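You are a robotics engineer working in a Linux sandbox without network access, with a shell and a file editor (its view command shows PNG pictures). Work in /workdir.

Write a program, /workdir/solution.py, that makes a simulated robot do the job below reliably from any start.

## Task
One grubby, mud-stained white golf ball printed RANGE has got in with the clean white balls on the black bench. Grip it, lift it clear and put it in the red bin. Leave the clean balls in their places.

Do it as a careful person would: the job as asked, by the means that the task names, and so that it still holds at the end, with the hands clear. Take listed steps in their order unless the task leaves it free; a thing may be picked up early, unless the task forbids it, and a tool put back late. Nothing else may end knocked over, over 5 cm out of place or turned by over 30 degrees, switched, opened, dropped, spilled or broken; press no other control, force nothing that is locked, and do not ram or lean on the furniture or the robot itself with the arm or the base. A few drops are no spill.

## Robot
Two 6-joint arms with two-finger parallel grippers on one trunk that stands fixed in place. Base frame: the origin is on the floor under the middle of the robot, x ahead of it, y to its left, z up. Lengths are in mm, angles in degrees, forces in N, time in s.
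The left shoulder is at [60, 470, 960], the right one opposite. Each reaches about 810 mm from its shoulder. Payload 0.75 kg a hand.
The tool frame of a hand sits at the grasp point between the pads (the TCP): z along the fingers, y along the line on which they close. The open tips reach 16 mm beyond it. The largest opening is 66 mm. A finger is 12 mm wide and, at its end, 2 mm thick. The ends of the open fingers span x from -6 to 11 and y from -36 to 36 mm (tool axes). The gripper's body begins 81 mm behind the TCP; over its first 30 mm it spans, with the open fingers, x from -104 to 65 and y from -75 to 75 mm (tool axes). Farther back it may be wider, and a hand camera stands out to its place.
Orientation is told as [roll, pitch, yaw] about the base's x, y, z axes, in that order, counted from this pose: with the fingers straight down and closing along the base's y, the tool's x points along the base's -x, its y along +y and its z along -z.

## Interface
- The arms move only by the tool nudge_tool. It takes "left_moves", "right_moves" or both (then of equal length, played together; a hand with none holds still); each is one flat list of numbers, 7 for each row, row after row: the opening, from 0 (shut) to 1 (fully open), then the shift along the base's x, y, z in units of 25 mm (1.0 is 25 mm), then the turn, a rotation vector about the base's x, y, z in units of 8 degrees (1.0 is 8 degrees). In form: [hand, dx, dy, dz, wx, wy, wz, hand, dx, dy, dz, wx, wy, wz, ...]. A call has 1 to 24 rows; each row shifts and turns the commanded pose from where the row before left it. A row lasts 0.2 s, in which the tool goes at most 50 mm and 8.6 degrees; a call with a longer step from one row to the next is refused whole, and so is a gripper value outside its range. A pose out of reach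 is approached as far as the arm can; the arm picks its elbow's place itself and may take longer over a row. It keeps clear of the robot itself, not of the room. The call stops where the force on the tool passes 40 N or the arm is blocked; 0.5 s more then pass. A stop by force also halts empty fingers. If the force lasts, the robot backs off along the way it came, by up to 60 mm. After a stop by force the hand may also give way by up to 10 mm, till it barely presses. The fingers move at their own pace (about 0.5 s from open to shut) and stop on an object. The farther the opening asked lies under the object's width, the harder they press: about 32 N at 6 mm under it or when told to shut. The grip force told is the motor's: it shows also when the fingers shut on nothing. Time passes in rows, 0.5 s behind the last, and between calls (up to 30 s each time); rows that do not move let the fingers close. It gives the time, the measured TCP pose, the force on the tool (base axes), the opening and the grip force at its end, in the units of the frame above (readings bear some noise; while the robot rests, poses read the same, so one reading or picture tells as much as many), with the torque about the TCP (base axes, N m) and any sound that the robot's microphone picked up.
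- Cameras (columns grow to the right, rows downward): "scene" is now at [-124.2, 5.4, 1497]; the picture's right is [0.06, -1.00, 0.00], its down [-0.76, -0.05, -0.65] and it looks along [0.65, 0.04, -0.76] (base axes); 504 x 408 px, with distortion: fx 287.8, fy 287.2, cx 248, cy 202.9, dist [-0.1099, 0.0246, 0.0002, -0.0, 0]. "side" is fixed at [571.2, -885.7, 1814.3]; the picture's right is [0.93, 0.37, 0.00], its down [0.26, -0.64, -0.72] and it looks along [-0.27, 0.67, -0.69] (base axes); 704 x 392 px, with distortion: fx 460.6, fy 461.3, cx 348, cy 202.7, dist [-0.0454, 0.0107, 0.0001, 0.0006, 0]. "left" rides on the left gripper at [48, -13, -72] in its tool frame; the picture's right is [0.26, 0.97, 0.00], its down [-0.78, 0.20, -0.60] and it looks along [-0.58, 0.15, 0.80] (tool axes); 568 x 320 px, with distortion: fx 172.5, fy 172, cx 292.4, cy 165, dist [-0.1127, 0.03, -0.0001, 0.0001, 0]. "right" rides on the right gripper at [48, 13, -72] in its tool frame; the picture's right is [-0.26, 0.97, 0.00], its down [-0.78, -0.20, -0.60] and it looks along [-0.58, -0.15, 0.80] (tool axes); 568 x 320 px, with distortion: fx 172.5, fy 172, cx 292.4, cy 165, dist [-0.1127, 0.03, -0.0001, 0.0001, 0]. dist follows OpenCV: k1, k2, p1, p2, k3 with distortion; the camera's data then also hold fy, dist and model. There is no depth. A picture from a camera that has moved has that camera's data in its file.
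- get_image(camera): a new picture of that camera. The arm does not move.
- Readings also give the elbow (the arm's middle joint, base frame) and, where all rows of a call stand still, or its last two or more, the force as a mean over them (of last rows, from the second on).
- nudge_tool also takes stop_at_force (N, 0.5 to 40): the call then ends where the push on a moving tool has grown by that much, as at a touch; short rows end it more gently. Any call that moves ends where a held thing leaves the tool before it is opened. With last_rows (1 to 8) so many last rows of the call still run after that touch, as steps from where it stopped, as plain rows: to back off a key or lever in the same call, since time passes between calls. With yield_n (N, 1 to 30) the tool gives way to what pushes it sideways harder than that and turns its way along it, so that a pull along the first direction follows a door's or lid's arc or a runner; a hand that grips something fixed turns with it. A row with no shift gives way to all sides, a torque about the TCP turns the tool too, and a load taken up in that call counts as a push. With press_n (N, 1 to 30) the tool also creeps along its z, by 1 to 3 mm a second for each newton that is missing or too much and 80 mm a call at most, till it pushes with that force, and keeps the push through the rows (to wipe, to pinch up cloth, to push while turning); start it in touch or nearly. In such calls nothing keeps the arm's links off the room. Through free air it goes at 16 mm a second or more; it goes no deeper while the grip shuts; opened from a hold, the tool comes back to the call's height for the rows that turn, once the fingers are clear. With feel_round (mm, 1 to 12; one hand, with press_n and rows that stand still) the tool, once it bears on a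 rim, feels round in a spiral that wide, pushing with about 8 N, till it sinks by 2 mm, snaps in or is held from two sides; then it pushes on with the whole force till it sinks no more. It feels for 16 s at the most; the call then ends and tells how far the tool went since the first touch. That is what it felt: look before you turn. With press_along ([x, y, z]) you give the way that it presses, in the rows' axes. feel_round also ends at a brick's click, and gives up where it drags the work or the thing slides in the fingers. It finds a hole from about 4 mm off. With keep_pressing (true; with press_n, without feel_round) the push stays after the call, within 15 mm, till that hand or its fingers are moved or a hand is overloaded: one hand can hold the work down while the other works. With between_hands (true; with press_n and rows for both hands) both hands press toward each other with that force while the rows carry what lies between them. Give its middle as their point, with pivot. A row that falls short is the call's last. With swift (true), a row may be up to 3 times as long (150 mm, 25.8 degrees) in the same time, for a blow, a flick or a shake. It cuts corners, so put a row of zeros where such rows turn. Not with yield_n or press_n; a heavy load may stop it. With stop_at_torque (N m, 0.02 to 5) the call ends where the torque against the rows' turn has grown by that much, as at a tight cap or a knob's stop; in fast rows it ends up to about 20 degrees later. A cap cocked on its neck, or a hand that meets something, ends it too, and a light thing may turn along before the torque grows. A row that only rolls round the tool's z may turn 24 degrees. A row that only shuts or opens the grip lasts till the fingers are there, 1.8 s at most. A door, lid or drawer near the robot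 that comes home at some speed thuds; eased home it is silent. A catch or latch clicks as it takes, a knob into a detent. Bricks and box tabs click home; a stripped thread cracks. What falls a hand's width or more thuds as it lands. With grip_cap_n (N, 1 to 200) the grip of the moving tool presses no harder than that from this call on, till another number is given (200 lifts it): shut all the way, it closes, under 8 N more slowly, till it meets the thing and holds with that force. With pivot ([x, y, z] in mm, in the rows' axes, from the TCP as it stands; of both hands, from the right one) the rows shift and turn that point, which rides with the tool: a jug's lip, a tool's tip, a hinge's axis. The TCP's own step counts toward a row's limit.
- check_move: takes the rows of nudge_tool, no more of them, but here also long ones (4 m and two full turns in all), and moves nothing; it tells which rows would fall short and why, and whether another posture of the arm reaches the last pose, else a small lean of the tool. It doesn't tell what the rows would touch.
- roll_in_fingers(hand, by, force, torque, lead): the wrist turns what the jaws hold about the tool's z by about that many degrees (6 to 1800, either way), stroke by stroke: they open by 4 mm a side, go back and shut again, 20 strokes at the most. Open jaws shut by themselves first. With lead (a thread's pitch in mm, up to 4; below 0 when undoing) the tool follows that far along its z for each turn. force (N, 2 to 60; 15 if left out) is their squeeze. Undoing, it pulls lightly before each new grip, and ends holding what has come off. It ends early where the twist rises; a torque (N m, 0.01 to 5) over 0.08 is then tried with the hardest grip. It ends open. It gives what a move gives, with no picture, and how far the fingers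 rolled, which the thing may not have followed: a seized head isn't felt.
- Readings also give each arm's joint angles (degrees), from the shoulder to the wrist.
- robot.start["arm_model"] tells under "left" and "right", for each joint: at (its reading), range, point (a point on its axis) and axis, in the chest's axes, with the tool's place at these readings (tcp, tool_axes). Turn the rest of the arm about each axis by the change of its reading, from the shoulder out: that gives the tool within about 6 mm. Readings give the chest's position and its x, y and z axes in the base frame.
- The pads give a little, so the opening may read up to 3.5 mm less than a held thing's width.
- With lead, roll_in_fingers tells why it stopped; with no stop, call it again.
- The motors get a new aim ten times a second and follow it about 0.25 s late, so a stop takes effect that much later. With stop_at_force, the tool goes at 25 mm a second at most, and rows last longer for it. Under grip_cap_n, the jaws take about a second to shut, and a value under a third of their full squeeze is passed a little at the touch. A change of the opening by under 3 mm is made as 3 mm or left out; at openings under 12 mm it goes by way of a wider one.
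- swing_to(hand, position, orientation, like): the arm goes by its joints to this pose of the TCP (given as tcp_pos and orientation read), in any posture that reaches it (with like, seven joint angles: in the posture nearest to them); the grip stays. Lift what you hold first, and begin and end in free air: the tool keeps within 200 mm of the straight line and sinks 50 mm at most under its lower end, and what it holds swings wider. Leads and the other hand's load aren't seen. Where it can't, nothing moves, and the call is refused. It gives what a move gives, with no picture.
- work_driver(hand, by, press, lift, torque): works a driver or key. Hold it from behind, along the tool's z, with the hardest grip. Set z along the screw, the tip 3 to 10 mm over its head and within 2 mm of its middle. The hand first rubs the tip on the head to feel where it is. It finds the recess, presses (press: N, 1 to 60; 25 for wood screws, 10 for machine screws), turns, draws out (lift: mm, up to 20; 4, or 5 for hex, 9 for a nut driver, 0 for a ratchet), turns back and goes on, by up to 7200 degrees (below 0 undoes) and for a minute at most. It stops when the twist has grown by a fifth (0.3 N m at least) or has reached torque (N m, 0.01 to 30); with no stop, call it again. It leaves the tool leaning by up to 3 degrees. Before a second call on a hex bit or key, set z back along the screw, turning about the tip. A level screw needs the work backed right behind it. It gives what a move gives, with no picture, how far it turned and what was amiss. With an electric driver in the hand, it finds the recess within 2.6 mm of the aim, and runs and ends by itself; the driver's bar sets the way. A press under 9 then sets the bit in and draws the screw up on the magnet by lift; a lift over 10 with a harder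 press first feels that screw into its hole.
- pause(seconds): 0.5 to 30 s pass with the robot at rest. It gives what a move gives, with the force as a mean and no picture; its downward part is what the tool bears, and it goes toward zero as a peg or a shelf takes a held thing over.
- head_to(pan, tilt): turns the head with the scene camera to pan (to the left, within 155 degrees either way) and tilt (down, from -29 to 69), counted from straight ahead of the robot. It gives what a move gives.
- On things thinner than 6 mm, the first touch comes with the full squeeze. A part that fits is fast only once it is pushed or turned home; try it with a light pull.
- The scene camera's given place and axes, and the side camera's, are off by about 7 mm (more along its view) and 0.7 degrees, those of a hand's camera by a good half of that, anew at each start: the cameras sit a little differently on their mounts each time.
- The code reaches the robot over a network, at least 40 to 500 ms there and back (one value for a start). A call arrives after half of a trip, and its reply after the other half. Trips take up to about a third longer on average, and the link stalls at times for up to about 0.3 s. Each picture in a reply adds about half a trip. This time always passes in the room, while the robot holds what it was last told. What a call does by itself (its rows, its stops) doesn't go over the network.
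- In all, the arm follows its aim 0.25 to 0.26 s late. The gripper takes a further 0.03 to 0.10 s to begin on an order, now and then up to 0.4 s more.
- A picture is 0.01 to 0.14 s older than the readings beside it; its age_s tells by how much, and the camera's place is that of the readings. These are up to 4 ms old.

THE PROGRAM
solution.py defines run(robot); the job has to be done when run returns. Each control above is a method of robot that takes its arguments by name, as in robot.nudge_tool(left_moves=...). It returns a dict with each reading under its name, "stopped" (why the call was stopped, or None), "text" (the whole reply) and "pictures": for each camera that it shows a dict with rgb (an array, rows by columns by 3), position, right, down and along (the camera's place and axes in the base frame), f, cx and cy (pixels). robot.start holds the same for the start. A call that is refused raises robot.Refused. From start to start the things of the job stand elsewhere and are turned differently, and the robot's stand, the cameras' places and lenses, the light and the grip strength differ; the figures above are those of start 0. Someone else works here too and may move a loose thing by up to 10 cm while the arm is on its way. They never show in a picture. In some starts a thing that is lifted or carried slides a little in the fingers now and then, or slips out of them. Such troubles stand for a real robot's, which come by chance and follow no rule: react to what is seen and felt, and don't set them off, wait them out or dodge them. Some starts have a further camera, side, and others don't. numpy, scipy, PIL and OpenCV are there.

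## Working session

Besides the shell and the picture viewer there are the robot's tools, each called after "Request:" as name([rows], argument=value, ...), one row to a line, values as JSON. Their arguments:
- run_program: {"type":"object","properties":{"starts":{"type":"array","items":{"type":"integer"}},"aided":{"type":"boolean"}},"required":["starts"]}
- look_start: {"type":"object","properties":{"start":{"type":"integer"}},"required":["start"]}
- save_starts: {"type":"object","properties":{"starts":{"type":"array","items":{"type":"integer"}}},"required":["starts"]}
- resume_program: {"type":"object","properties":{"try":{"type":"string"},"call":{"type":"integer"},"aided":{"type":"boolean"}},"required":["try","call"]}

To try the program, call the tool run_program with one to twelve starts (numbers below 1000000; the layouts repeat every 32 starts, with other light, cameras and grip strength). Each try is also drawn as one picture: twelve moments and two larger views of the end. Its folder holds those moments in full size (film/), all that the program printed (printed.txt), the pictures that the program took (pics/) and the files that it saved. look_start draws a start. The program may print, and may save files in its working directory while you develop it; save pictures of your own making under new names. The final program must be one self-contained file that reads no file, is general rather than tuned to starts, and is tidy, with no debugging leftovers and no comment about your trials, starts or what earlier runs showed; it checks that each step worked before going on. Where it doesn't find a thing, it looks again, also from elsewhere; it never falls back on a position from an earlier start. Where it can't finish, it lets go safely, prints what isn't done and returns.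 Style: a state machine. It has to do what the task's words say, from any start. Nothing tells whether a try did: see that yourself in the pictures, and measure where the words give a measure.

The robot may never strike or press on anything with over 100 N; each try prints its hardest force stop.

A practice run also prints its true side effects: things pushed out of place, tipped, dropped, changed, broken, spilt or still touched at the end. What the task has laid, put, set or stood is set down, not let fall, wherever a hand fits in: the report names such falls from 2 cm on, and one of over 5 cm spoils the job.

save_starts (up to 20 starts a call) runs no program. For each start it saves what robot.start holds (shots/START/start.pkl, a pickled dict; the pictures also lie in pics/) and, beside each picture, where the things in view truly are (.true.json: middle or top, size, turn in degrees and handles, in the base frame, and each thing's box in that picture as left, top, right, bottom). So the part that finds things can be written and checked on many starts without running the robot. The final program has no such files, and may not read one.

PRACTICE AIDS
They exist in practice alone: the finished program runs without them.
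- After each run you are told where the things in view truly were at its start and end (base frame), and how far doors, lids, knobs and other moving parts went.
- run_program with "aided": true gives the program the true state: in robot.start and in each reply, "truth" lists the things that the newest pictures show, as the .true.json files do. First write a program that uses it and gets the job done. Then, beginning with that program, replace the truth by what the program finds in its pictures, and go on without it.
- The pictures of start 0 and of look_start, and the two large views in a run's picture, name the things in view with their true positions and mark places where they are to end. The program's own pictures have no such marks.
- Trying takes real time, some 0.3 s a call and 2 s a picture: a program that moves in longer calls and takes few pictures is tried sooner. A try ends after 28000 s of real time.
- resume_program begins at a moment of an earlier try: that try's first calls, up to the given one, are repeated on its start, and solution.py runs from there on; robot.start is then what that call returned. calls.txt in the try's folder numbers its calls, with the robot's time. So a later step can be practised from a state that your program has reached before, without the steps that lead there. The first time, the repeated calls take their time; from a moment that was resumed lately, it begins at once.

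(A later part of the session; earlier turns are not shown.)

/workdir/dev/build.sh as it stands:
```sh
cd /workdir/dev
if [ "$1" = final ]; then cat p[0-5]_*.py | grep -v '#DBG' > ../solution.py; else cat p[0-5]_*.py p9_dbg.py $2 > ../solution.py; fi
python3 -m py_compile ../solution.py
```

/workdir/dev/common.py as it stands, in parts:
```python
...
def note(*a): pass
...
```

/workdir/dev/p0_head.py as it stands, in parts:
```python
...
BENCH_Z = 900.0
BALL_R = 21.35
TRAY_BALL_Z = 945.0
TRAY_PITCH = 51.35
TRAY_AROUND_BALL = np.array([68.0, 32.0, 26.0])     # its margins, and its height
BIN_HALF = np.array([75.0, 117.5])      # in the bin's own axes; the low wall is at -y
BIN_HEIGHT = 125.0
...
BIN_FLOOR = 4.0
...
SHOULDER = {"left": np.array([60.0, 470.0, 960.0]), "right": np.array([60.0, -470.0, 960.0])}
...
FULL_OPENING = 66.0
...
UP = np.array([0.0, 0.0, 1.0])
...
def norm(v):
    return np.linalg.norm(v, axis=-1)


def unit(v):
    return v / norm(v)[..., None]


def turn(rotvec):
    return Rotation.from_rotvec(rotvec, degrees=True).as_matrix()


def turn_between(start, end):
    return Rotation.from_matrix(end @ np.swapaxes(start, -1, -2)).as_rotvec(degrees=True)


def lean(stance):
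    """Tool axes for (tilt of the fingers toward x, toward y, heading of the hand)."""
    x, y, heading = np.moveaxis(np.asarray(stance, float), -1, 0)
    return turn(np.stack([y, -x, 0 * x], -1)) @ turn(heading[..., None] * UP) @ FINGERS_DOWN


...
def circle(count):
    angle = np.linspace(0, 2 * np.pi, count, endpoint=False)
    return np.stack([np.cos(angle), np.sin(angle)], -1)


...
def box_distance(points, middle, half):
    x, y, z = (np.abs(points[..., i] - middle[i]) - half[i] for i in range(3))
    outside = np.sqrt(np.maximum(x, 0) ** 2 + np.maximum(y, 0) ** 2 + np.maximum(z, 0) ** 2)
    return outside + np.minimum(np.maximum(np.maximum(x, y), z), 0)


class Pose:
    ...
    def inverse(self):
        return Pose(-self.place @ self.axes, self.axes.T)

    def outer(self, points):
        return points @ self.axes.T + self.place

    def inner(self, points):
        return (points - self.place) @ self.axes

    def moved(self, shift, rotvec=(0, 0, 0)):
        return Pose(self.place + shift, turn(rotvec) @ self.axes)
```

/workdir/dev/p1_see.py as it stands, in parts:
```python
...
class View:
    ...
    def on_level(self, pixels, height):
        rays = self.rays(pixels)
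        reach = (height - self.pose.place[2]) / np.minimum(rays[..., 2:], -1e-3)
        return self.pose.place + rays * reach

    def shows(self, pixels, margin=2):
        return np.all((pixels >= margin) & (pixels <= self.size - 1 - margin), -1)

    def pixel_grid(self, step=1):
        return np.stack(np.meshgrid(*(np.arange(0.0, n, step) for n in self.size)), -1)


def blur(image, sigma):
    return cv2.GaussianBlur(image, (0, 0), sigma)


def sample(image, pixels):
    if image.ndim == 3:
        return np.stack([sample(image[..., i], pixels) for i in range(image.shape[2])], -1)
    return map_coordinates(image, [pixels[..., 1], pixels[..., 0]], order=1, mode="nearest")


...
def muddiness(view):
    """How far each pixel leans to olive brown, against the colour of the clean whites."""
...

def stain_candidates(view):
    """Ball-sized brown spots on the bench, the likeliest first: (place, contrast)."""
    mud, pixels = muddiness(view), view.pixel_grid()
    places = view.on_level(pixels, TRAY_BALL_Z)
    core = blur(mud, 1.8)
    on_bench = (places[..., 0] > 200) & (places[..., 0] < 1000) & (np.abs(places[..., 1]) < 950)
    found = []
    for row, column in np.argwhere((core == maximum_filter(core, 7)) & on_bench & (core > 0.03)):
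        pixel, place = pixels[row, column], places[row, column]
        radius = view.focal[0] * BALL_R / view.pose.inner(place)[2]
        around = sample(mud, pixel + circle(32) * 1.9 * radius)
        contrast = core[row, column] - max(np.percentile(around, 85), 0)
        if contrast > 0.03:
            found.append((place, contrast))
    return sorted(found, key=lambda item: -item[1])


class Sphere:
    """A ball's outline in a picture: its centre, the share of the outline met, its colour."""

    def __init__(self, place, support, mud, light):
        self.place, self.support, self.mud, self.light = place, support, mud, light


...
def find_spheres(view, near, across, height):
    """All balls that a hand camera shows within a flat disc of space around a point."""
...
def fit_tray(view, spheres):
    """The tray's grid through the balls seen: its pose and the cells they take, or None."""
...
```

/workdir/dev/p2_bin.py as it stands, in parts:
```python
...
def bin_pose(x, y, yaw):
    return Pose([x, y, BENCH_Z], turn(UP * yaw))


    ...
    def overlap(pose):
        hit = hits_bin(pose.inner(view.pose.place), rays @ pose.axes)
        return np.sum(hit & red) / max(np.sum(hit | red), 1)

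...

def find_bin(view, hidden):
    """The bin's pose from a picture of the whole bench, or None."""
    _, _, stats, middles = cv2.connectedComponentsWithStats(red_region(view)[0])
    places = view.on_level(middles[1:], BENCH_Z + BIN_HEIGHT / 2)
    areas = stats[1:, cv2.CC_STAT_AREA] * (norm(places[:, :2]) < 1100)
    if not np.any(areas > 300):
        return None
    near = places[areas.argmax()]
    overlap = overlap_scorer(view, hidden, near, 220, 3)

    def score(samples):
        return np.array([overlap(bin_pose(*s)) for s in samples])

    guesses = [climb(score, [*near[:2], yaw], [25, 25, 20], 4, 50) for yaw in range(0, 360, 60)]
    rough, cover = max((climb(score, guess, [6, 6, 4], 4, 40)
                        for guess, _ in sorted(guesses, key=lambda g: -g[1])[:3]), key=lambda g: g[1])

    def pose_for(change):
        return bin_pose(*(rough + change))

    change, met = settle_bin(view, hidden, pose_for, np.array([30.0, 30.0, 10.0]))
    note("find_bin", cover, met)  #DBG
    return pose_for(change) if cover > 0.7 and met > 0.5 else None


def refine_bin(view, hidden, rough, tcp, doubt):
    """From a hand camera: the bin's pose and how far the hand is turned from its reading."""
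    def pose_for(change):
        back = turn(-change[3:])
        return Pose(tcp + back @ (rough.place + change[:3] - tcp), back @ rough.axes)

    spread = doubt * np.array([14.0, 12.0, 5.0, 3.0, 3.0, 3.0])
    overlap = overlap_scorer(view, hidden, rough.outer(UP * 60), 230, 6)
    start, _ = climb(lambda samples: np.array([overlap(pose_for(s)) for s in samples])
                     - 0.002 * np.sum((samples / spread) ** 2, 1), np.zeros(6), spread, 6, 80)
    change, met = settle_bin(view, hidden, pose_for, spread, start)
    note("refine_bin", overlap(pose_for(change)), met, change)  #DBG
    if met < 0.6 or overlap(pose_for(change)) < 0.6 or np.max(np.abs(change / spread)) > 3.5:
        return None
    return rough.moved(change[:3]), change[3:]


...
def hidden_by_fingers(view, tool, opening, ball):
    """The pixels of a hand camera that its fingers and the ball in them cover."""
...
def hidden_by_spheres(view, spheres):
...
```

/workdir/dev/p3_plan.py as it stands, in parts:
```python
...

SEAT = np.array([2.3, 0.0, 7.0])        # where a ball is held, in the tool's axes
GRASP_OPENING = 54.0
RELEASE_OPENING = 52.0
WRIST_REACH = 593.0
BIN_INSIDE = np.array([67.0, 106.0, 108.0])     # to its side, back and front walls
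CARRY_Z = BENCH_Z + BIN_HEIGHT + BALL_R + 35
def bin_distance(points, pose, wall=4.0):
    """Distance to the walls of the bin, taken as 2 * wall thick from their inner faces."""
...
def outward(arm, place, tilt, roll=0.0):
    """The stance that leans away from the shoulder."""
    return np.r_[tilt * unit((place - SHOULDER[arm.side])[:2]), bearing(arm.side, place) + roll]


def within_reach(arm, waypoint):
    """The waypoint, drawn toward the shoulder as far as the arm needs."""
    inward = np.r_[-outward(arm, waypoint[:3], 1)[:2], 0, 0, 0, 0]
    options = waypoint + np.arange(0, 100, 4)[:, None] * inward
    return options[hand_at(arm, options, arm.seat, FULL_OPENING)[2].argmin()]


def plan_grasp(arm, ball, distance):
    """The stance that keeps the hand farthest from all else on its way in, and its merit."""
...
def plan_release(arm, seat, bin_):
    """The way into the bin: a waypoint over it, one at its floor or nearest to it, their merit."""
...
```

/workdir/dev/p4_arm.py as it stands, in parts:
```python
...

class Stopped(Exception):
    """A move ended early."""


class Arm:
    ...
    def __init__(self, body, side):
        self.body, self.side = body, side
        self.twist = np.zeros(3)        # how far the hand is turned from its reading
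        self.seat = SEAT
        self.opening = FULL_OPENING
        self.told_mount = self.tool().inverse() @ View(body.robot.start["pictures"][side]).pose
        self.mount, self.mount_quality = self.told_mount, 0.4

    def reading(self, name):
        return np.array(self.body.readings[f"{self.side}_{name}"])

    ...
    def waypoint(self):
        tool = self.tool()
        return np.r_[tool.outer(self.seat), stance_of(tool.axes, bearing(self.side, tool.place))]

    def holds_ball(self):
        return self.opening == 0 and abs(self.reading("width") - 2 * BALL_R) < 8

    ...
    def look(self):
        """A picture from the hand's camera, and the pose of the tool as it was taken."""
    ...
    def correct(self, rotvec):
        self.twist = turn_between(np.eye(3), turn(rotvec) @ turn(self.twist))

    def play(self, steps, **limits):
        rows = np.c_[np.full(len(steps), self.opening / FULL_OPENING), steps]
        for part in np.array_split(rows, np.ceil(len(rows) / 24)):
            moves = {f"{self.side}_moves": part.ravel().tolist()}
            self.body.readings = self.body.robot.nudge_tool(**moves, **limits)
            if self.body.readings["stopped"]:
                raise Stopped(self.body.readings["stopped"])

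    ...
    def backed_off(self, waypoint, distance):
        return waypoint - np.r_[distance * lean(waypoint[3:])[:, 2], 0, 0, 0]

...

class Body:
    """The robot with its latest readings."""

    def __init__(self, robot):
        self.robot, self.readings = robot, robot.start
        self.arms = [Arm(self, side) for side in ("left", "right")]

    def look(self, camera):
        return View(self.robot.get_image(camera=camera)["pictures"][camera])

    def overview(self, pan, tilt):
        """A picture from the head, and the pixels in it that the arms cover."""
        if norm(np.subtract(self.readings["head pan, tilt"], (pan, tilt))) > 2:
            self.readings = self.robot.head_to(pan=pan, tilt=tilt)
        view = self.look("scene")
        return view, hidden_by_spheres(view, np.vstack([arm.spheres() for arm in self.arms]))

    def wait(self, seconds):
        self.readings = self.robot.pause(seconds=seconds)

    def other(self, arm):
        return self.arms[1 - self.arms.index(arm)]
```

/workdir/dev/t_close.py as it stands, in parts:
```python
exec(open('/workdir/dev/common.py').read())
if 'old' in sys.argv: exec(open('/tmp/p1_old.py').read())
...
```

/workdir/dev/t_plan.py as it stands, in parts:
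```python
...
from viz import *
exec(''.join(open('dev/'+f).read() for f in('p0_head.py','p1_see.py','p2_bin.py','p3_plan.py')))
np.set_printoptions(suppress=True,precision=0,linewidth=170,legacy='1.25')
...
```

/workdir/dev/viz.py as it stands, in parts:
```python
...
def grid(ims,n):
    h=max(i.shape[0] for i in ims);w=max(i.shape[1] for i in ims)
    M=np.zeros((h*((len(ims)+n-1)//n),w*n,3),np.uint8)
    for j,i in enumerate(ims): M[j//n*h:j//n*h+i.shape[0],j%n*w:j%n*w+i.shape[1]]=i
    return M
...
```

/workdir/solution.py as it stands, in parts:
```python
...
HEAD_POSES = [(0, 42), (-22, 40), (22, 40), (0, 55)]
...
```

View /workdir/runs/007_start13/film.png

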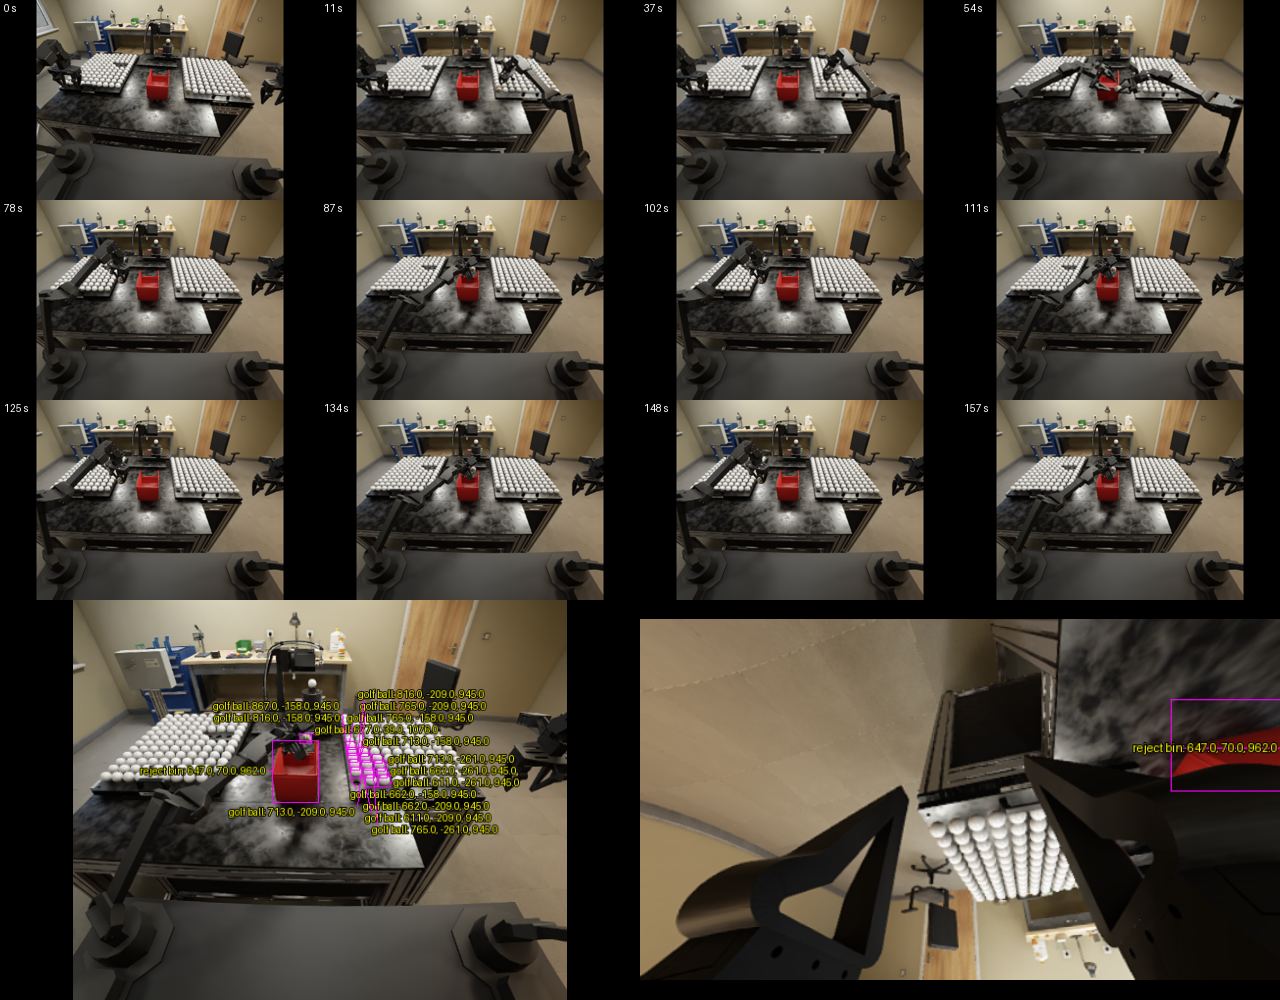

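```bash
cd /workdir && python3 - <<'E'
def sub(f,a,b):
    t=open('/workdir/dev/'+f).read(); assert a in t,a; open('/workdir/dev/'+f,'w').write(t.replace(a,b))
sub('p0_head.py',"[68.0, 32.0, 26.0]","[68.0, 32.0, 28.0]")
sub('p3_plan.py',"[2.3, 0.0, 7.0]","[2.3, 0.0, 8.5]")
sub('p3_plan.py',"GRASP_OPENING = 54.0\nRELEASE_OPENING = 52.0\nWRIST_REACH = 593.0","NARROW_OPENING = 52.0\nWRIST_REACH = 587.0")
sub('p3_plan.py',"GRASP_OPENING","NARROW_OPENING")
sub('p3_plan.py',"RELEASE_OPENING","NARROW_OPENING")
sub('p3_plan.py','''def within_reach''','''def backed_off(waypoint, distance):
    return waypoint - np.r_[distance * lean(waypoint[3:])[:, 2], 0, 0, 0]


def overhead(arm, waypoint):
    """The waypoint at carrying height from which the fingers point at the given one."""
    rise = (CARRY_Z - waypoint[2]) / np.cos(np.radians(norm(waypoint[3:5])))
    return within_reach(arm, backed_off(waypoint, rise))


def within_reach''')
# bin: keep the known pose unless the picture speaks against it
sub('p2_bin.py','''def find_bin(view, hidden):
    """The bin's pose from a picture of the whole bench, or None."""''','''def find_bin(view, hidden, known=None):
    """The bin's pose from a picture of the whole bench (the known one, if it fits), or None."""''')
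sub('p2_bin.py','''
    def pose_for(change):
        return bin_pose(*(rough + change))
''','''    note("known", known and overlap(known), cover)  #DBG
    if known and overlap(known) > max(cover - 0.05, 0.7):
        return known

    def pose_for(change):
        return bin_pose(*(rough + change))
''')
sub('p2_bin.py','''"""From a hand camera: the bin's pose and how far the hand is turned from its reading."""''','''"""From a hand camera: the bin's pose, the hand's turn from its reading, the fit's quality."""''')
sub('p2_bin.py','''    if met < 0.6 or overlap(pose_for(change)) < 0.6 or np.max(np.abs(change / spread)) > 3.5:
        return None
    return rough.moved(change[:3]), change[3:]
''','''    quality = met * overlap(pose_for(change)) * np.all(np.abs(change / spread) < 3.5)
    return rough.moved(change[:3]), change[3:], quality
''')
t=open('/workdir/dev/p1_see.py').read()
a=t.index('def stain_candidates');b=t.index('class Sphere')
t=t[:a]+'''def spots(view, hidden, measure, least, height):
    """Places on the bench where a ball-sized spot of a measure stands out, the clearest first."""
    pixels, core = view.pixel_grid(), blur(measure, 1.8)
    places = view.on_level(pixels, height)
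    reach = np.minimum(*(norm(places - shoulder) for shoulder in SHOULDER.values()))
    peaks = (core == maximum_filter(core, 9)) & (core > least) & (hidden == 0)
    found = []
    for row, column in np.argwhere(peaks & (places[..., 0] > 220) & (reach < 800)):
        pixel, place = pixels[row, column], places[row, column]
        radius = view.focal[0] * BALL_R / view.pose.inner(place)[2]
        around = sample(measure, pixel + circle(32) * 1.9 * radius)
        found.append((core[row, column] - max(np.percentile(around, 85), 0), place))
    return [place for contrast, place in sorted(found, key=lambda f: -f[0]) if contrast > least]


def stains(view, hidden):
    return spots(view, hidden, muddiness(view), 0.04, TRAY_BALL_Z)


def lone_balls(view, hidden):
    return spots(view, hidden, view.rgb[..., 1], 30, BENCH_Z + BALL_R)


'''+t[b:]
open('/workdir/dev/p1_see.py','w').write(t)

t=open('/workdir/dev/p4_arm.py').read()
t=t.replace('''class Stopped(Exception):
    """A move ended early."""''','''class Setback(Exception):
    """A step did not work."""''')
t=t.replace('''        self.opening = FULL_OPENING
        self.told''','''        self.opening = FULL_OPENING
        self.way_out = None             # the free waypoint from which it went into a tight place
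        self.told''')
a=t.index('    def play(');b=t.index('class Body')
t=t[:a]+'''    def play(self, steps):
        """Send rows of shifts and turns; tells whether all of them ran."""
        rows = np.c_[np.full(len(steps), self.opening / FULL_OPENING), steps]
        for part in np.array_split(rows, np.ceil(len(rows) / 24)):
            moves = {f"{self.side}_moves": part.ravel().tolist()}
            self.body.readings = self.body.robot.nudge_tool(**moves)
            if self.body.readings["stopped"]:
                note("STOP", self.body.readings["stopped"][:150])  #DBG
                return False
        return True

    def set_opening(self, opening):
        self.opening = opening
        self.play(np.zeros((5, 6)))

    def travel(self, goal, step):
        """Send the hand straight to a waypoint, by at most step mm a row."""
        start, laden = self.waypoint(), self.holds_ball()
        count = max(norm((goal - start)[:3]) / step, norm((goal - start)[3:]) / 6, 1)
        path = np.linspace(start, goal, int(np.ceil(count)) + 1)
        axes = lean(path[:, 3:])
        shifts = np.diff(path[:, :3] - axes @ self.seat, axis=0)
        turns = turn_between(axes[:-1], axes[1:]) @ turn(self.twist)
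        if not self.play(np.vstack([np.c_[shifts / 25, turns / 8], np.zeros((2, 6))])):
            self.set_opening(self.opening)
        if laden and not self.holds_ball():
            raise Setback("the ball slipped out of the fingers")

    def miss(self, goal):
        return norm((goal - self.waypoint()) * [1, 1, 1, 0.4, 0.4, 0.4])

    def settle(self, goal, within=25.0, step=20.0):
        """Go to a waypoint and make up for what the soft joints fall short."""
        for _ in range(5):
            if self.miss(goal) < within:
                return
            self.travel(goal, step)
        if self.miss(goal) > within + 12:
            raise Setback(f"the {self.side} hand did not get to its place")

    def follow(self, start, goal):
        """Creep along a line, back onto it at each stride; gives the distance left at the end."""
        length, way = norm((goal - start)[:3]), unit((goal - start)[:3])
        owed = stalls = 0
        left = (goal - self.waypoint())[:3] @ way
        while left > 1.5 and owed < FRICTION_PLAY and stalls < (2 if left < 8 else 6):
            stride = min(left, 14.0)
            self.travel(goal + (start - goal) * min((left - stride) / length, 1), 8)
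            before, left = left, (goal - self.waypoint())[:3] @ way
            owed += stride - (before - left)
            stalls = stalls + 1 if before - left < 1 else 0
        return left

    def withdraw(self):
        if self.way_out is not None:
            if self.miss(self.way_out) > 25:
                self.follow(self.waypoint(), self.way_out)
                self.settle(self.way_out)
            self.way_out = None

    def park(self):
        self.withdraw()
        if abs(self.waypoint()[1]) < 420:
            self.settle(np.r_[SHOULDER[self.side] + [240, 0, 200], 10, 0, 0], 40, 35)


'''+t[b:]
t=t.replace("class Setback","FRICTION_PLAY = 50.0        # how far a command may run ahead before the arm must have followed\nHEAD_POSES = [(0, 42), (-22, 40), (22, 40), (0, 58)]\n\n\nclass Setback")
a=t.index('    def overview(');b=t.index('    def wait')
t=t[:a]+'''    def overviews(self):
        """Pictures of the bench from one viewpoint after another, and what the arms hide."""
        viewpoints = [("scene", head) for head in HEAD_POSES]
        if "side" in self.robot.start["pictures"]:
            viewpoints.append(("side", None))
        for camera, head in viewpoints:
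            if head and norm(np.subtract(self.readings["head pan, tilt"], head)) > 2:
                self.readings = self.robot.head_to(pan=head[0], tilt=head[1])
            view = self.look(camera)
            yield view, hidden_by_spheres(view, np.vstack([arm.spheres() for arm in self.arms]))

'''+t[b:]
open('/workdir/dev/p4_arm.py','w').write(t)
E
cat > dev/p5_job.py <<'E'
# --------------------------------------------------------------------------- the job

PASS_PLACE = np.array([420.0, 0.0, CARRY_Z + 10])
MOST_VISITS = 10


def ball_near(arm, place, within):
    """Where a hand's camera shows a ball near a place, or None."""
    view, tool = arm.look()
    spheres = find_spheres(view, place, within, within)
    note("ball_near", [(tool.inner(s.place), s.place - place, s.support, s.mud, s.light) for s in spheres])  #DBG
    return next((s.place for s in spheres
                 if s.support > 0.5 and norm(s.place - place) < 1.3 * within), None)


def in_bin(place, pose):
    local = pose.inner(place)
    return np.all(np.abs(local[:2]) < BIN_HALF - 5) and local[2] < BIN_HEIGHT


class Job:
    """The state machine. Each state is a method that returns the next state, or None at the end."""

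    def __init__(self, robot):
        self.body = Body(robot)
        self.arm = self.body.arms[0]    # the arm at work
        self.bin = None                 # its pose as the head sees it
        self.ball = None                # where the stained ball was seen last
        self.picked = False             # whether it has left its place in the tray
        self.clean = np.zeros((0, 3))   # the clean balls around that place
        self.leads = []                 # places where it may be, still to be inspected
        self.ruled_out = []
        self.near_bin = None            # the bin's pose as the hand at work sees it
        self.way_in = None              # waypoints over the bin and at its floor
        self.visits = Counter()

    def run(self):
        state = self.survey
        while state:
            self.visits[state] += 1
            note("STATE", state.__name__)  #DBG
            if self.visits[state] > MOST_VISITS:
                return self.give_up(state.__name__)
            try:
                state = state()
            except (Setback, self.body.robot.Refused) as reason:
                print(f"{state.__name__}: {reason}")
                state = self.recover

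    # ----- what the states share

    def locate_bin(self):
        poses = (find_bin(view, hidden, self.bin) for view, hidden in self.body.overviews())
        return next((pose for pose in poses if pose), None)

    def sight_bin(self, guesses, doubt):
        """Fix the bin's place as the working hand's camera has it; tells whether that worked."""
        arm = self.arm
        view, tool = arm.look()
        hidden = hidden_by_fingers(view, tool, arm.reading("width"), arm.seat)
        fits = [refine_bin(view, hidden, guess, tool.place, doubt) for guess in guesses]
        best = max(fit[2] for fit in fits)
        pose, error, quality = next(fit for fit in fits if fit[2] > best - 0.1)
        if quality > 0.5:
            self.near_bin = pose
            arm.correct(error)
        note("sight_bin", [f[2] for f in fits], pose.place, arm.twist)  #DBG
        return quality > 0.5

    def clearance(self, points):
        """Distance to the bench, the bin, the clean balls and the tray under them."""
        gap = np.minimum(points[..., 2] - BENCH_Z, bin_distance(points, self.bin))
        for place in self.clean[np.argsort(norm(self.clean - self.ball))[:8]]:
            tray = box_distance(points, place - (TRAY_BALL_Z - BENCH_Z) * UP, TRAY_AROUND_BALL)
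            gap = np.minimum.reduce([gap, tray, norm(points - place) - BALL_R])
        return gap

    def check_hold(self):
        """Make sure that the ball is in the fingers, and note where it sits in them."""
        arm = self.arm
        if not arm.holds_ball():
            raise Setback("the ball is not in the fingers")
        seen = ball_near(arm, arm.waypoint()[:3], 12)
        if seen is not None:
            arm.seat = arm.tool().inner(seen) * [1, 0, 1]

    def square_with_tray(self, tool, grid, cells):
        """Use the level, regular tray to correct the hand's reading and to place its balls."""
        square = 90 * np.round(turn_between(np.eye(3), grid.axes)[2] / 90)
        error = np.clip(turn_between(grid.axes, turn(square * UP)), -8, 8)
        self.arm.correct(error)
        mend = tool.moved(0, error) @ tool.inverse()
        low, high = cells.min(0), cells.max(0) + 1
        cells = np.mgrid[low[0]:high[0], low[1]:high[1], 0:1].reshape(3, -1).T
        places = (mend @ grid).outer(cells * TRAY_PITCH)
        self.ball = mend.outer(self.ball)
        self.clean = places[norm(places - self.ball) > BALL_R]
        note("tray", error, self.ball, len(cells), len(self.clean))  #DBG

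    # ----- the states

    def survey(self):
        """Find the bin and the places where the stained ball may be."""
        for arm in self.body.arms:
            arm.park()
        self.bin = self.locate_bin()
        if self.bin is None:
            return self.survey
        for view, hidden in self.body.overviews():
            leads = stains(view, hidden)[:3]
            if self.picked:
                leads += lone_balls(view, hidden)[:2]
                leads += [self.bin.outer(np.array([0, y, BIN_FLOOR + BALL_R])) for y in (-50, 50)]
            self.leads = [lead for lead in leads
                          if all(norm(lead - place) > 40 for place in self.ruled_out)]
            if self.leads:
                return self.inspect
        self.ruled_out = []
        return self.survey

    def inspect(self):
        """Look at each lead from close by, till the stained ball shows."""
        for lead in self.leads:
            arm = self.arm = min(self.body.arms, key=lambda a: norm(lead - SHOULDER[a.side]))
            self.body.other(arm).park()
            arm.opening, arm.seat = FULL_OPENING, SEAT
            tilt = np.interp(norm(lead - SHOULDER[arm.side]), [500, 750], [5, 45])
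            arm.settle(overhead(arm, np.r_[lead, outward(arm, lead, tilt, 15)]), 25, 35)
            view, tool = arm.look()
            spheres = find_spheres(view, lead, 130, 45)
            note("inspect", lead, [(s.place, s.support, s.mud, s.light) for s in sorted(spheres, key=lambda s: -s.mud)])  #DBG
            ball = max((s for s in spheres if s.support > 0.6), key=lambda s: s.mud, default=None)
            if ball and ball.mud > (0.07 if self.picked else 0.13):
                self.ball, self.ruled_out = ball.place, []
                if in_bin(self.ball, self.bin):
                    return self.finish
                tray = fit_tray(view, spheres)
                if tray:
                    self.square_with_tray(tool, *tray)
                elif not self.picked:
                    self.clean = np.reshape([s.place for s in spheres if s is not ball], (-1, 3))
                return self.approach
            self.ruled_out.append(lead)
        return self.survey

    def approach(self):
        """Bring the open fingers around the ball, looking again on the way."""
        arm = self.arm
        stance, merit = plan_grasp(arm, self.ball, self.clearance)
        note("grasp", stance, merit)  #DBG
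        if merit < -6:
            raise Setback("no hand gets at the ball")
        arm.opening = NARROW_OPENING
        arm.settle(overhead(arm, np.r_[self.ball, stance]))
        arm.way_out = overhead(arm, np.r_[self.ball, stance])
        self.close_in(arm, stance, ((100, 8), (50, 3), (24, 2), (0, 1.5)))
        return self.grip

    def close_in(self, arm, stance, stages):
        """Near the ball in stages of (distance, accuracy), and find it anew after each."""
        for distance, accuracy in stages:
            arm.settle(backed_off(np.r_[self.ball, stance], distance), accuracy, 6 + distance / 8)
            seen = ball_near(arm, self.ball, 12 + distance / 4)
            if seen is None:
                raise Setback("the ball is not where it was")
            self.ball = seen
        arm.settle(np.r_[self.ball, stance], 3, 6)
        if norm(arm.waypoint()[:3] - self.ball) > 6:
            raise Setback("the fingers did not get around the ball")

    def grip(self):
        self.arm.set_opening(0)
        self.picked = True
        if not self.arm.holds_ball():
            raise Setback("the fingers missed the ball")
        return self.lift

    def lift(self):
        self.arm.withdraw()
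        self.check_hold()
        return self.choose_hand

    def choose_hand(self):
        """Keep the ball in this hand if it gets to the bin's floor about as well as the other."""
        arm = self.arm
        pose = self.locate_bin()
        if pose is not self.bin:
            arm.settle(np.r_[PASS_PLACE + [0, SHOULDER[arm.side][1] / 2, 0], 10, 0, 0])
            pose = self.locate_bin()
            if pose is None:
                return self.choose_hand
            self.bin = pose
        merit = plan_release(arm, arm.seat, self.bin)[2]
        note("own merit", pose.place, merit)  #DBG
        if merit < 11 and plan_release(self.body.other(arm), SEAT, self.bin)[2] > merit + 1.5:
            return self.hand_over
        return self.carry

    def hand_over(self):
        """Pass the ball to the other hand, whose fingers close across those that hold it."""
        giver, taker = self.arm, self.body.other(self.arm)
        inward = -np.sign(SHOULDER[giver.side][1])
        giver.settle(np.r_[PASS_PLACE, 0, 60 * inward, 90 * inward], 15)
        self.ball, stance = giver.waypoint()[:3], np.array([0, -60 * inward, 0])
        taker.opening, taker.seat = FULL_OPENING, SEAT
        taker.settle(backed_off(np.r_[self.ball, stance], 100), 20, 30)
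        taker.way_out = taker.waypoint()
        self.close_in(taker, stance, ((100, 20), (40, 3), (0, 1.5)))
        taker.set_opening(0)
        if not taker.holds_ball():
            raise Setback("the other hand missed the ball")
        self.arm, taker.way_out = taker, None
        giver.way_out = backed_off(giver.waypoint(), 60)
        giver.set_opening(FULL_OPENING)
        giver.park()
        self.check_hold()
        return self.carry

    def carry(self):
        """Take the ball to where the hand's camera sees the bin, then over the bin."""
        arm = self.arm
        way = (self.bin.place - SHOULDER[arm.side]) * [1, 1, 0]
        place = SHOULDER[arm.side] + unit(way) * np.clip(norm(way) - 110, 270, 480)
        roll = (-25, 0, 25)[self.visits[self.carry] % 3]
        arm.settle(np.r_[place[:2], CARRY_Z + 40, outward(arm, place, 10, roll)])
        if self.locate_bin() is not self.bin:
            return self.choose_hand
        if not self.sight_bin([self.bin, self.bin.moved(0, 180 * UP)], 1.0):
            return self.carry
        high, low, merit = plan_release(arm, arm.seat, self.near_bin)
        note("release", high, low, merit)  #DBG
        arm.settle(high, 12)
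        if self.locate_bin() is not self.bin:
            return self.choose_hand
        planned = self.near_bin.place
        self.check_hold()
        self.sight_bin([self.near_bin], 0.4)
        self.way_in = np.array([high, low]) + np.r_[self.near_bin.place - planned, 0, 0, 0]
        return self.lower

    def lower(self):
        """Take the ball down to the bin's floor."""
        arm, (high, low) = self.arm, self.way_in
        arm.way_out = high
        if arm.follow(high, low) > 8 + 5 * self.visits[self.lower]:
            raise Setback("the hand did not get down into the bin")
        pose = self.locate_bin()
        if pose and not in_bin(arm.waypoint()[:3], pose):
            raise Setback("the bin is not around the ball")
        return self.release

    def release(self):
        self.ball = self.arm.waypoint()[:3]
        self.arm.set_opening(NARROW_OPENING)
        if self.arm.reading("width") < 2 * BALL_R + 3:
            return self.release
        self.arm.withdraw()
        return self.verify

    def verify(self):
        seen = ball_near(self.arm, self.ball, 70)
        return self.finish if seen is not None and in_bin(seen, self.near_bin) else self.survey

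    def finish(self):
        for arm in self.body.arms:
            arm.park()
        print("Done: the stained ball lies in the red bin.")

    def recover(self):
        """Get the hands clear, then go on from wherever the ball is now."""
        self.body.wait(1.5)
        if not self.arm.holds_ball() and self.body.other(self.arm).holds_ball():
            self.arm = self.body.other(self.arm)
        for arm in self.body.arms:
            if arm is not self.arm or not arm.holds_ball():
                arm.set_opening(max(arm.opening, NARROW_OPENING))
                arm.park()
        return self.lift if self.arm.holds_ball() else self.survey

    def give_up(self, step):
        """Lay the ball on a free part of the bench if it is in a hand, and draw back."""
        print(f"Not done: the stained ball is not known to be in the bin; '{step}' kept failing.")
        arm = self.arm
        try:
            if arm.holds_ball():
                arm.withdraw()
                places = np.mgrid[360:481:40, -160:361:40, 0:1].reshape(3, -1).T + (BENCH_Z + BALL_R) * UP
                room = np.minimum(norm(places - self.bin.place), 260) - norm(places - SHOULDER[arm.side]) / 2
                self.ball = places[room.argmax()]
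                low = np.r_[self.ball, plan_grasp(arm, self.ball, self.clearance)[0]]
                arm.settle(overhead(arm, low))
                arm.way_out = arm.waypoint()
                arm.follow(arm.way_out, low)
                arm.set_opening(NARROW_OPENING)
            for arm in self.body.arms:
                arm.park()
        except (Setback, self.body.robot.Refused) as reason:
            print(f"The hands may not be clear: {reason}")


def run(robot):
    Job(robot).run()
E
sh dev/build.sh
cat > dev/sum.py <<'E'
import sys,glob,re,os
for d in sorted(glob.glob(f'/workdir/runs/{sys.argv[1]}_*'),key=lambda d:int(d.split('start')[1])):
    t=open(d+'/out.txt').read();L=t.split('\n')
    st=''.join(l.split()[1][:3]+' ' for l in L if l.startswith('STATE')).replace('sur ins app gri lif cho','P').replace('car low rel ver fin','Q')
    g=[l.split()[-1] for l in L if l.startswith('grasp')];r=[l.split()[-1] for l in L if l.startswith('release')]
    bins=list(dict.fromkeys(re.findall(r'reject \[ ?([-\d]+)\. +([-\d]+)\. +\d+\.\] ([-\d]+)',t)))
    sb=[re.search(r'\((.*?)\)',l).group(1) for l in L if l.startswith('sight_bin')]
    i=t.find('STATE release');z=re.findall(r'golf b \[[^\]]* (\d+)\.\]',t[:i].split('pic')[-1])[:1] if i>0 else ''
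    print(d.split('start')[1],st,'g',*g,'r',*r,'sb',sb,'stops',t.count('STOP'),'z',*z,'mount',*[l.split()[-1] for l in L if l.startswith('mount')],'BIN '+str(bins) if len(bins)>1 else '','CRASH' if 'Traceback' in t else '')
E
```

```text
(no output)
```

Request:
run_program(starts=[0,1,5,8,12,13], aided=true)

```text
start 0: the program ran to its end; ended at 179 s after 91 calls; force stops 0; side effects: none; picture: runs/008_start0/film.png
truly, at the start (base frame, mm): golf ball middle [611.0, -208.0, 945.0], turned 92.0 degrees; reject bin middle [440.0, 81.0, 962.0], turned 44.0 degrees; golf ball middle [611.0, 487.0, 945.0], turned -124.0 degrees; golf ball middle [611.0, 436.0, 945.0], turned 41.0 degrees; golf ball middle [611.0, 539.0, 945.0], turned 48.0 degrees; golf ball middle [611.0, 385.0, 945.0], turned -161.0 degrees; golf ball middle [611.0, 590.0, 945.0], turned 90.0 degrees; golf ball middle [611.0, 333.0, 945.0], turned -79.0 degrees; golf ball middle [611.0, 642.0, 945.0], turned -77.0 degrees; golf ball middle [662.0, 487.0, 945.0], turned 46.0 degrees; golf ball middle [662.0, 436.0, 945.0], turned 142.0 degrees; golf ball middle [662.0, 539.0, 945.0], turned -170.0 degrees; golf ball middle [662.0, 385.0, 945.0], turned 140.0 degrees; golf ball middle [611.0, 693.0, 945.0], turned -55.0 degrees; golf ball middle [662.0, 590.0, 945.0], turned -139.0 degrees; golf ball middle [662.0, 333.0, 945.0], turned -163.0 degrees
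truly, at the end (base frame, mm): golf ball middle [452.0, 111.0, 925.0], turned -114.0 degrees; reject bin middle [440.0, 81.0, 962.0], turned 44.0 degrees; golf ball middle [611.0, 487.0, 945.0], turned -124.0 degrees; golf ball middle [611.0, -465.0, 945.0], turned 5.0 degrees; golf ball middle [611.0, 436.0, 945.0], turned 41.0 degrees; golf ball middle [611.0, -516.0, 945.0], turned 119.0 degrees; golf ball middle [611.0, 539.0, 945.0], turned 48.0 degrees; golf ball middle [611.0, -413.0, 945.0], turned -52.0 degrees; golf ball middle [611.0, 385.0, 945.0], turned -161.0 degrees; golf ball middle [611.0, -567.0, 945.0], turned -130.0 degrees; golf ball middle [611.0, 590.0, 945.0], turned 90.0 degrees; golf ball middle [611.0, -362.0, 945.0], turned 159.0 degrees; golf ball middle [611.0, 333.0, 945.0], turned -79.0 degrees; golf ball middle [611.0, -619.0, 945.0], turned 88.0 degrees; golf ball middle [611.0, 642.0, 945.0], turned -77.0 degrees; golf ball middle [611.0, -311.0, 945.0], turned 146.0 degrees
Done: the stained ball lies in the red bin.

start 1: the program ran to its end; ended at 183 s after 109 calls; force stops 0; side effects: none; picture: runs/008_start1/film.png
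truly, at the start (base frame, mm): golf ball middle [661.0, -208.0, 945.0], turned 92.0 degrees; reject bin middle [572.0, 80.0, 962.0], turned -87.0 degrees; golf ball middle [661.0, 487.0, 945.0], turned -124.0 degrees; golf ball middle [661.0, 436.0, 945.0], turned 41.0 degrees; golf ball middle [661.0, 539.0, 945.0], turned 48.0 degrees; golf ball middle [661.0, 385.0, 945.0], turned -161.0 degrees; golf ball middle [661.0, 590.0, 945.0], turned 90.0 degrees; golf ball middle [661.0, 333.0, 945.0], turned -79.0 degrees
truly, at the end (base frame, mm): golf ball middle [552.0, 46.0, 925.0], turned 130.0 degrees; reject bin middle [572.0, 80.0, 963.0], turned -87.0 degrees; golf ball middle [661.0, -465.0, 945.0], turned 5.0 degrees; golf ball middle [661.0, 487.0, 945.0], turned -124.0 degrees; golf ball middle [661.0, -516.0, 945.0], turned 119.0 degrees; golf ball middle [661.0, 436.0, 945.0], turned 41.0 degrees; golf ball middle [661.0, -413.0, 945.0], turned -52.0 degrees; golf ball middle [661.0, 539.0, 945.0], turned 48.0 degrees; golf ball middle [661.0, -567.0, 945.0], turned -130.0 degrees; golf ball middle [661.0, 385.0, 945.0], turned -161.0 degrees; golf ball middle [661.0, -362.0, 945.0], turned 159.0 degrees; golf ball middle [661.0, 590.0, 945.0], turned 90.0 degrees
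Done: the stained ball lies in the red bin.

start 5: the program ran to its end; ended at 128 s after 75 calls; force stops 0; side effects: none; picture: runs/008_start5/film.png
truly, at the start (base frame, mm): golf ball middle [611.0, -158.0, 945.0], turned 92.0 degrees; reject bin middle [494.0, 22.0, 962.0], turned -53.0 degrees; golf ball middle [611.0, -466.0, 945.0], turned 119.0 degrees; golf ball middle [611.0, 486.0, 945.0], turned 41.0 degrees; golf ball middle [611.0, 435.0, 945.0], turned -161.0 degrees; golf ball middle [611.0, -517.0, 945.0], turned -130.0 degrees; golf ball middle [611.0, -415.0, 945.0], turned 5.0 degrees; golf ball middle [611.0, 537.0, 945.0], turned -124.0 degrees; golf ball middle [611.0, 383.0, 945.0], turned -79.0 degrees; golf ball middle [611.0, -569.0, 945.0], turned 88.0 degrees; golf ball middle [611.0, -363.0, 945.0], turned -52.0 degrees; golf ball middle [611.0, 589.0, 945.0], turned 48.0 degrees; golf ball middle [611.0, -620.0, 945.0], turned 103.0 degrees; golf ball middle [611.0, -312.0, 945.0], turned 159.0 degrees; golf ball middle [611.0, 640.0, 945.0], turned 90.0 degrees; golf ball middle [662.0, -466.0, 945.0], turned 27.0 degrees
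truly, at the end (base frame, mm): golf ball middle [484.0, 19.0, 925.0], turned 136.0 degrees; reject bin middle [494.0, 22.0, 963.0], turned -53.0 degrees; golf ball middle [611.0, 486.0, 945.0], turned 41.0 degrees; golf ball middle [611.0, 435.0, 945.0], turned -161.0 degrees; golf ball middle [611.0, 537.0, 945.0], turned -124.0 degrees; golf ball middle [611.0, 383.0, 945.0], turned -79.0 degrees; golf ball middle [611.0, -466.0, 945.0], turned 119.0 degrees; golf ball middle [611.0, 589.0, 945.0], turned 48.0 degrees; golf ball middle [611.0, -517.0, 945.0], turned -130.0 degrees; golf ball middle [611.0, -415.0, 945.0], turned 5.0 degrees; golf ball middle [611.0, -569.0, 945.0], turned 88.0 degrees; golf ball middle [611.0, -363.0, 945.0], turned -52.0 degrees; golf ball middle [611.0, 640.0, 945.0], turned 90.0 degrees; golf ball middle [662.0, 486.0, 945.0], turned 142.0 degrees; golf ball middle [611.0, -620.0, 945.0], turned 103.0 degrees; golf ball middle [662.0, 435.0, 945.0], turned 140.0 degrees
Done: the stained ball lies in the red bin.

start 8: the program ran to its end; ended at 161 s after 99 calls; force stops 3, the hardest at 40 N; side effects: none; picture: runs/008_start8/film.png
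truly, at the start (base frame, mm): golf ball middle [611.0, -258.0, 945.0], turned 92.0 degrees; reject bin middle [511.0, 28.0, 962.0], turned 4.0 degrees; golf ball middle [611.0, -463.0, 945.0], turned -52.0 degrees; golf ball middle [611.0, 489.0, 945.0], turned 48.0 degrees; golf ball middle [611.0, 437.0, 945.0], turned -124.0 degrees; golf ball middle [611.0, -515.0, 945.0], turned 5.0 degrees; golf ball middle [611.0, -412.0, 945.0], turned 159.0 degrees; golf ball middle [611.0, 540.0, 945.0], turned 90.0 degrees; golf ball middle [611.0, 386.0, 945.0], turned 41.0 degrees; golf ball middle [611.0, -566.0, 945.0], turned 119.0 degrees; golf ball middle [611.0, -361.0, 945.0], turned 146.0 degrees; golf ball middle [611.0, 592.0, 945.0], turned -77.0 degrees; golf ball middle [611.0, 335.0, 945.0], turned -161.0 degrees; golf ball middle [611.0, -617.0, 945.0], turned -130.0 degrees; golf ball middle [611.0, -309.0, 945.0], turned -128.0 degrees; golf ball middle [611.0, 643.0, 945.0], turned -55.0 degrees
truly, at the end (base frame, mm): golf ball middle [508.0, -16.0, 925.0], turned 59.0 degrees; reject bin middle [511.0, 28.0, 963.0], turned 4.0 degrees; golf ball middle [611.0, 540.0, 945.0], turned 90.0 degrees; golf ball middle [611.0, 592.0, 945.0], turned -77.0 degrees; golf ball middle [611.0, 489.0, 945.0], turned 48.0 degrees; golf ball middle [611.0, 643.0, 945.0], turned -55.0 degrees; golf ball middle [662.0, 540.0, 945.0], turned -139.0 degrees; golf ball middle [662.0, 592.0, 945.0], turned 27.0 degrees; golf ball middle [611.0, 437.0, 945.0], turned -124.0 degrees; golf ball middle [662.0, 489.0, 945.0], turned -170.0 degrees; golf ball middle [662.0, 643.0, 945.0], turned 22.0 degrees; golf ball middle [611.0, 694.0, 945.0], turned -140.0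 degrees; golf ball middle [662.0, 437.0, 945.0], turned 46.0 degrees; golf ball middle [713.0, 540.0, 945.0], turned -106.0 degrees; golf ball middle [713.0, 592.0, 945.0], turned -35.0 degrees; golf ball middle [611.0, 386.0, 945.0], turned 41.0 degrees
Done: the stained ball lies in the red bin.

start 12: the program ran to its end; ended at 129 s after 73 calls; force stops 0; side effects: none; picture: runs/008_start12/film.png
truly, at the start (base frame, mm): golf ball middle [661.0, -308.0, 945.0], turned 92.0 degrees; reject bin middle [472.0, 61.0, 962.0], turned -59.0 degrees; golf ball middle [661.0, 490.0, 945.0], turned 90.0 degrees; golf ball middle [661.0, 439.0, 945.0], turned 48.0 degrees; golf ball middle [661.0, 542.0, 945.0], turned -77.0 degrees; golf ball middle [661.0, 387.0, 945.0], turned -124.0 degrees; golf ball middle [661.0, 593.0, 945.0], turned -55.0 degrees; golf ball middle [661.0, 336.0, 945.0], turned 41.0 degrees
truly, at the end (base frame, mm): golf ball middle [490.0, 89.0, 925.0], turned -132.0 degrees; reject bin middle [468.0, 59.0, 962.0], turned -58.0 degrees; golf ball middle [661.0, 490.0, 945.0], turned 90.0 degrees; golf ball middle [661.0, 439.0, 945.0], turned 48.0 degrees; golf ball middle [661.0, 542.0, 945.0], turned -77.0 degrees; golf ball middle [661.0, 387.0, 945.0], turned -124.0 degrees; golf ball middle [661.0, 593.0, 945.0], turned -55.0 degrees; golf ball middle [661.0, -462.0, 945.0], turned 159.0 degrees; golf ball middle [661.0, -513.0, 945.0], turned -52.0 degrees; golf ball middle [661.0, 336.0, 945.0], turned 41.0 degrees; golf ball middle [661.0, -411.0, 945.0], turned 146.0 degrees; golf ball middle [661.0, -565.0, 945.0], turned 5.0 degrees
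Done: the stained ball lies in the red bin.

start 13: the program ran to its end; ended at 333 s after 158 calls; force stops 0; side effects: none; picture: runs/008_start13/film.png
truly, at the start (base frame, mm): golf ball middle [611.0, -158.0, 945.0], turned 92.0 degrees; reject bin middle [647.0, 70.0, 962.0], turned 90.0 degrees; golf ball middle [611.0, 486.0, 945.0], turned 41.0 degrees; golf ball middle [611.0, -466.0, 945.0], turned 119.0 degrees; golf ball middle [611.0, 435.0, 945.0], turned -161.0 degrees; golf ball middle [611.0, -517.0, 945.0], turned -130.0 degrees; golf ball middle [611.0, -415.0, 945.0], turned 5.0 degrees; golf ball middle [611.0, 537.0, 945.0], turned -124.0 degrees; golf ball middle [611.0, 383.0, 945.0], turned -79.0 degrees; golf ball middle [611.0, -569.0, 945.0], turned 88.0 degrees; golf ball middle [611.0, -363.0, 945.0], turned -52.0 degrees; golf ball middle [611.0, 589.0, 945.0], turned 48.0 degrees; golf ball middle [611.0, -620.0, 945.0], turned 103.0 degrees; golf ball middle [611.0, -312.0, 945.0], turned 159.0 degrees; golf ball middle [611.0, 640.0, 945.0], turned 90.0 degrees; golf ball middle [662.0, 486.0, 945.0], turned 142.0 degrees
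truly, at the end (base frame, mm): golf ball middle [360.0, 362.0, 921.0], turned 171.0 degrees; reject bin middle [647.0, 70.0, 962.0], turned 90.0 degrees; golf ball middle [611.0, 486.0, 945.0], turned 41.0 degrees; golf ball middle [611.0, 435.0, 945.0], turned -161.0 degrees; golf ball middle [611.0, 537.0, 945.0], turned -124.0 degrees; golf ball middle [611.0, 383.0, 945.0], turned -79.0 degrees; golf ball middle [611.0, 589.0, 945.0], turned 48.0 degrees; golf ball middle [611.0, -466.0, 945.0], turned 119.0 degrees; golf ball middle [611.0, -517.0, 945.0], turned -130.0 degrees; golf ball middle [611.0, -415.0, 945.0], turned 5.0 degrees; golf ball middle [611.0, -569.0, 945.0], turned 88.0 degrees; golf ball middle [611.0, 640.0, 945.0], turned 90.0 degrees; golf ball middle [611.0, -363.0, 945.0], turned -52.0 degrees; golf ball middle [662.0, 486.0, 945.0], turned 142.0 degrees; golf ball middle [662.0, 435.0, 945.0], turned 140.0 degrees; golf ball middle [611.0, -620.0, 945.0], turned 103.0 degrees
Not done: the stained ball is not known to be in the bin; 'choose_hand' kept failing.
```

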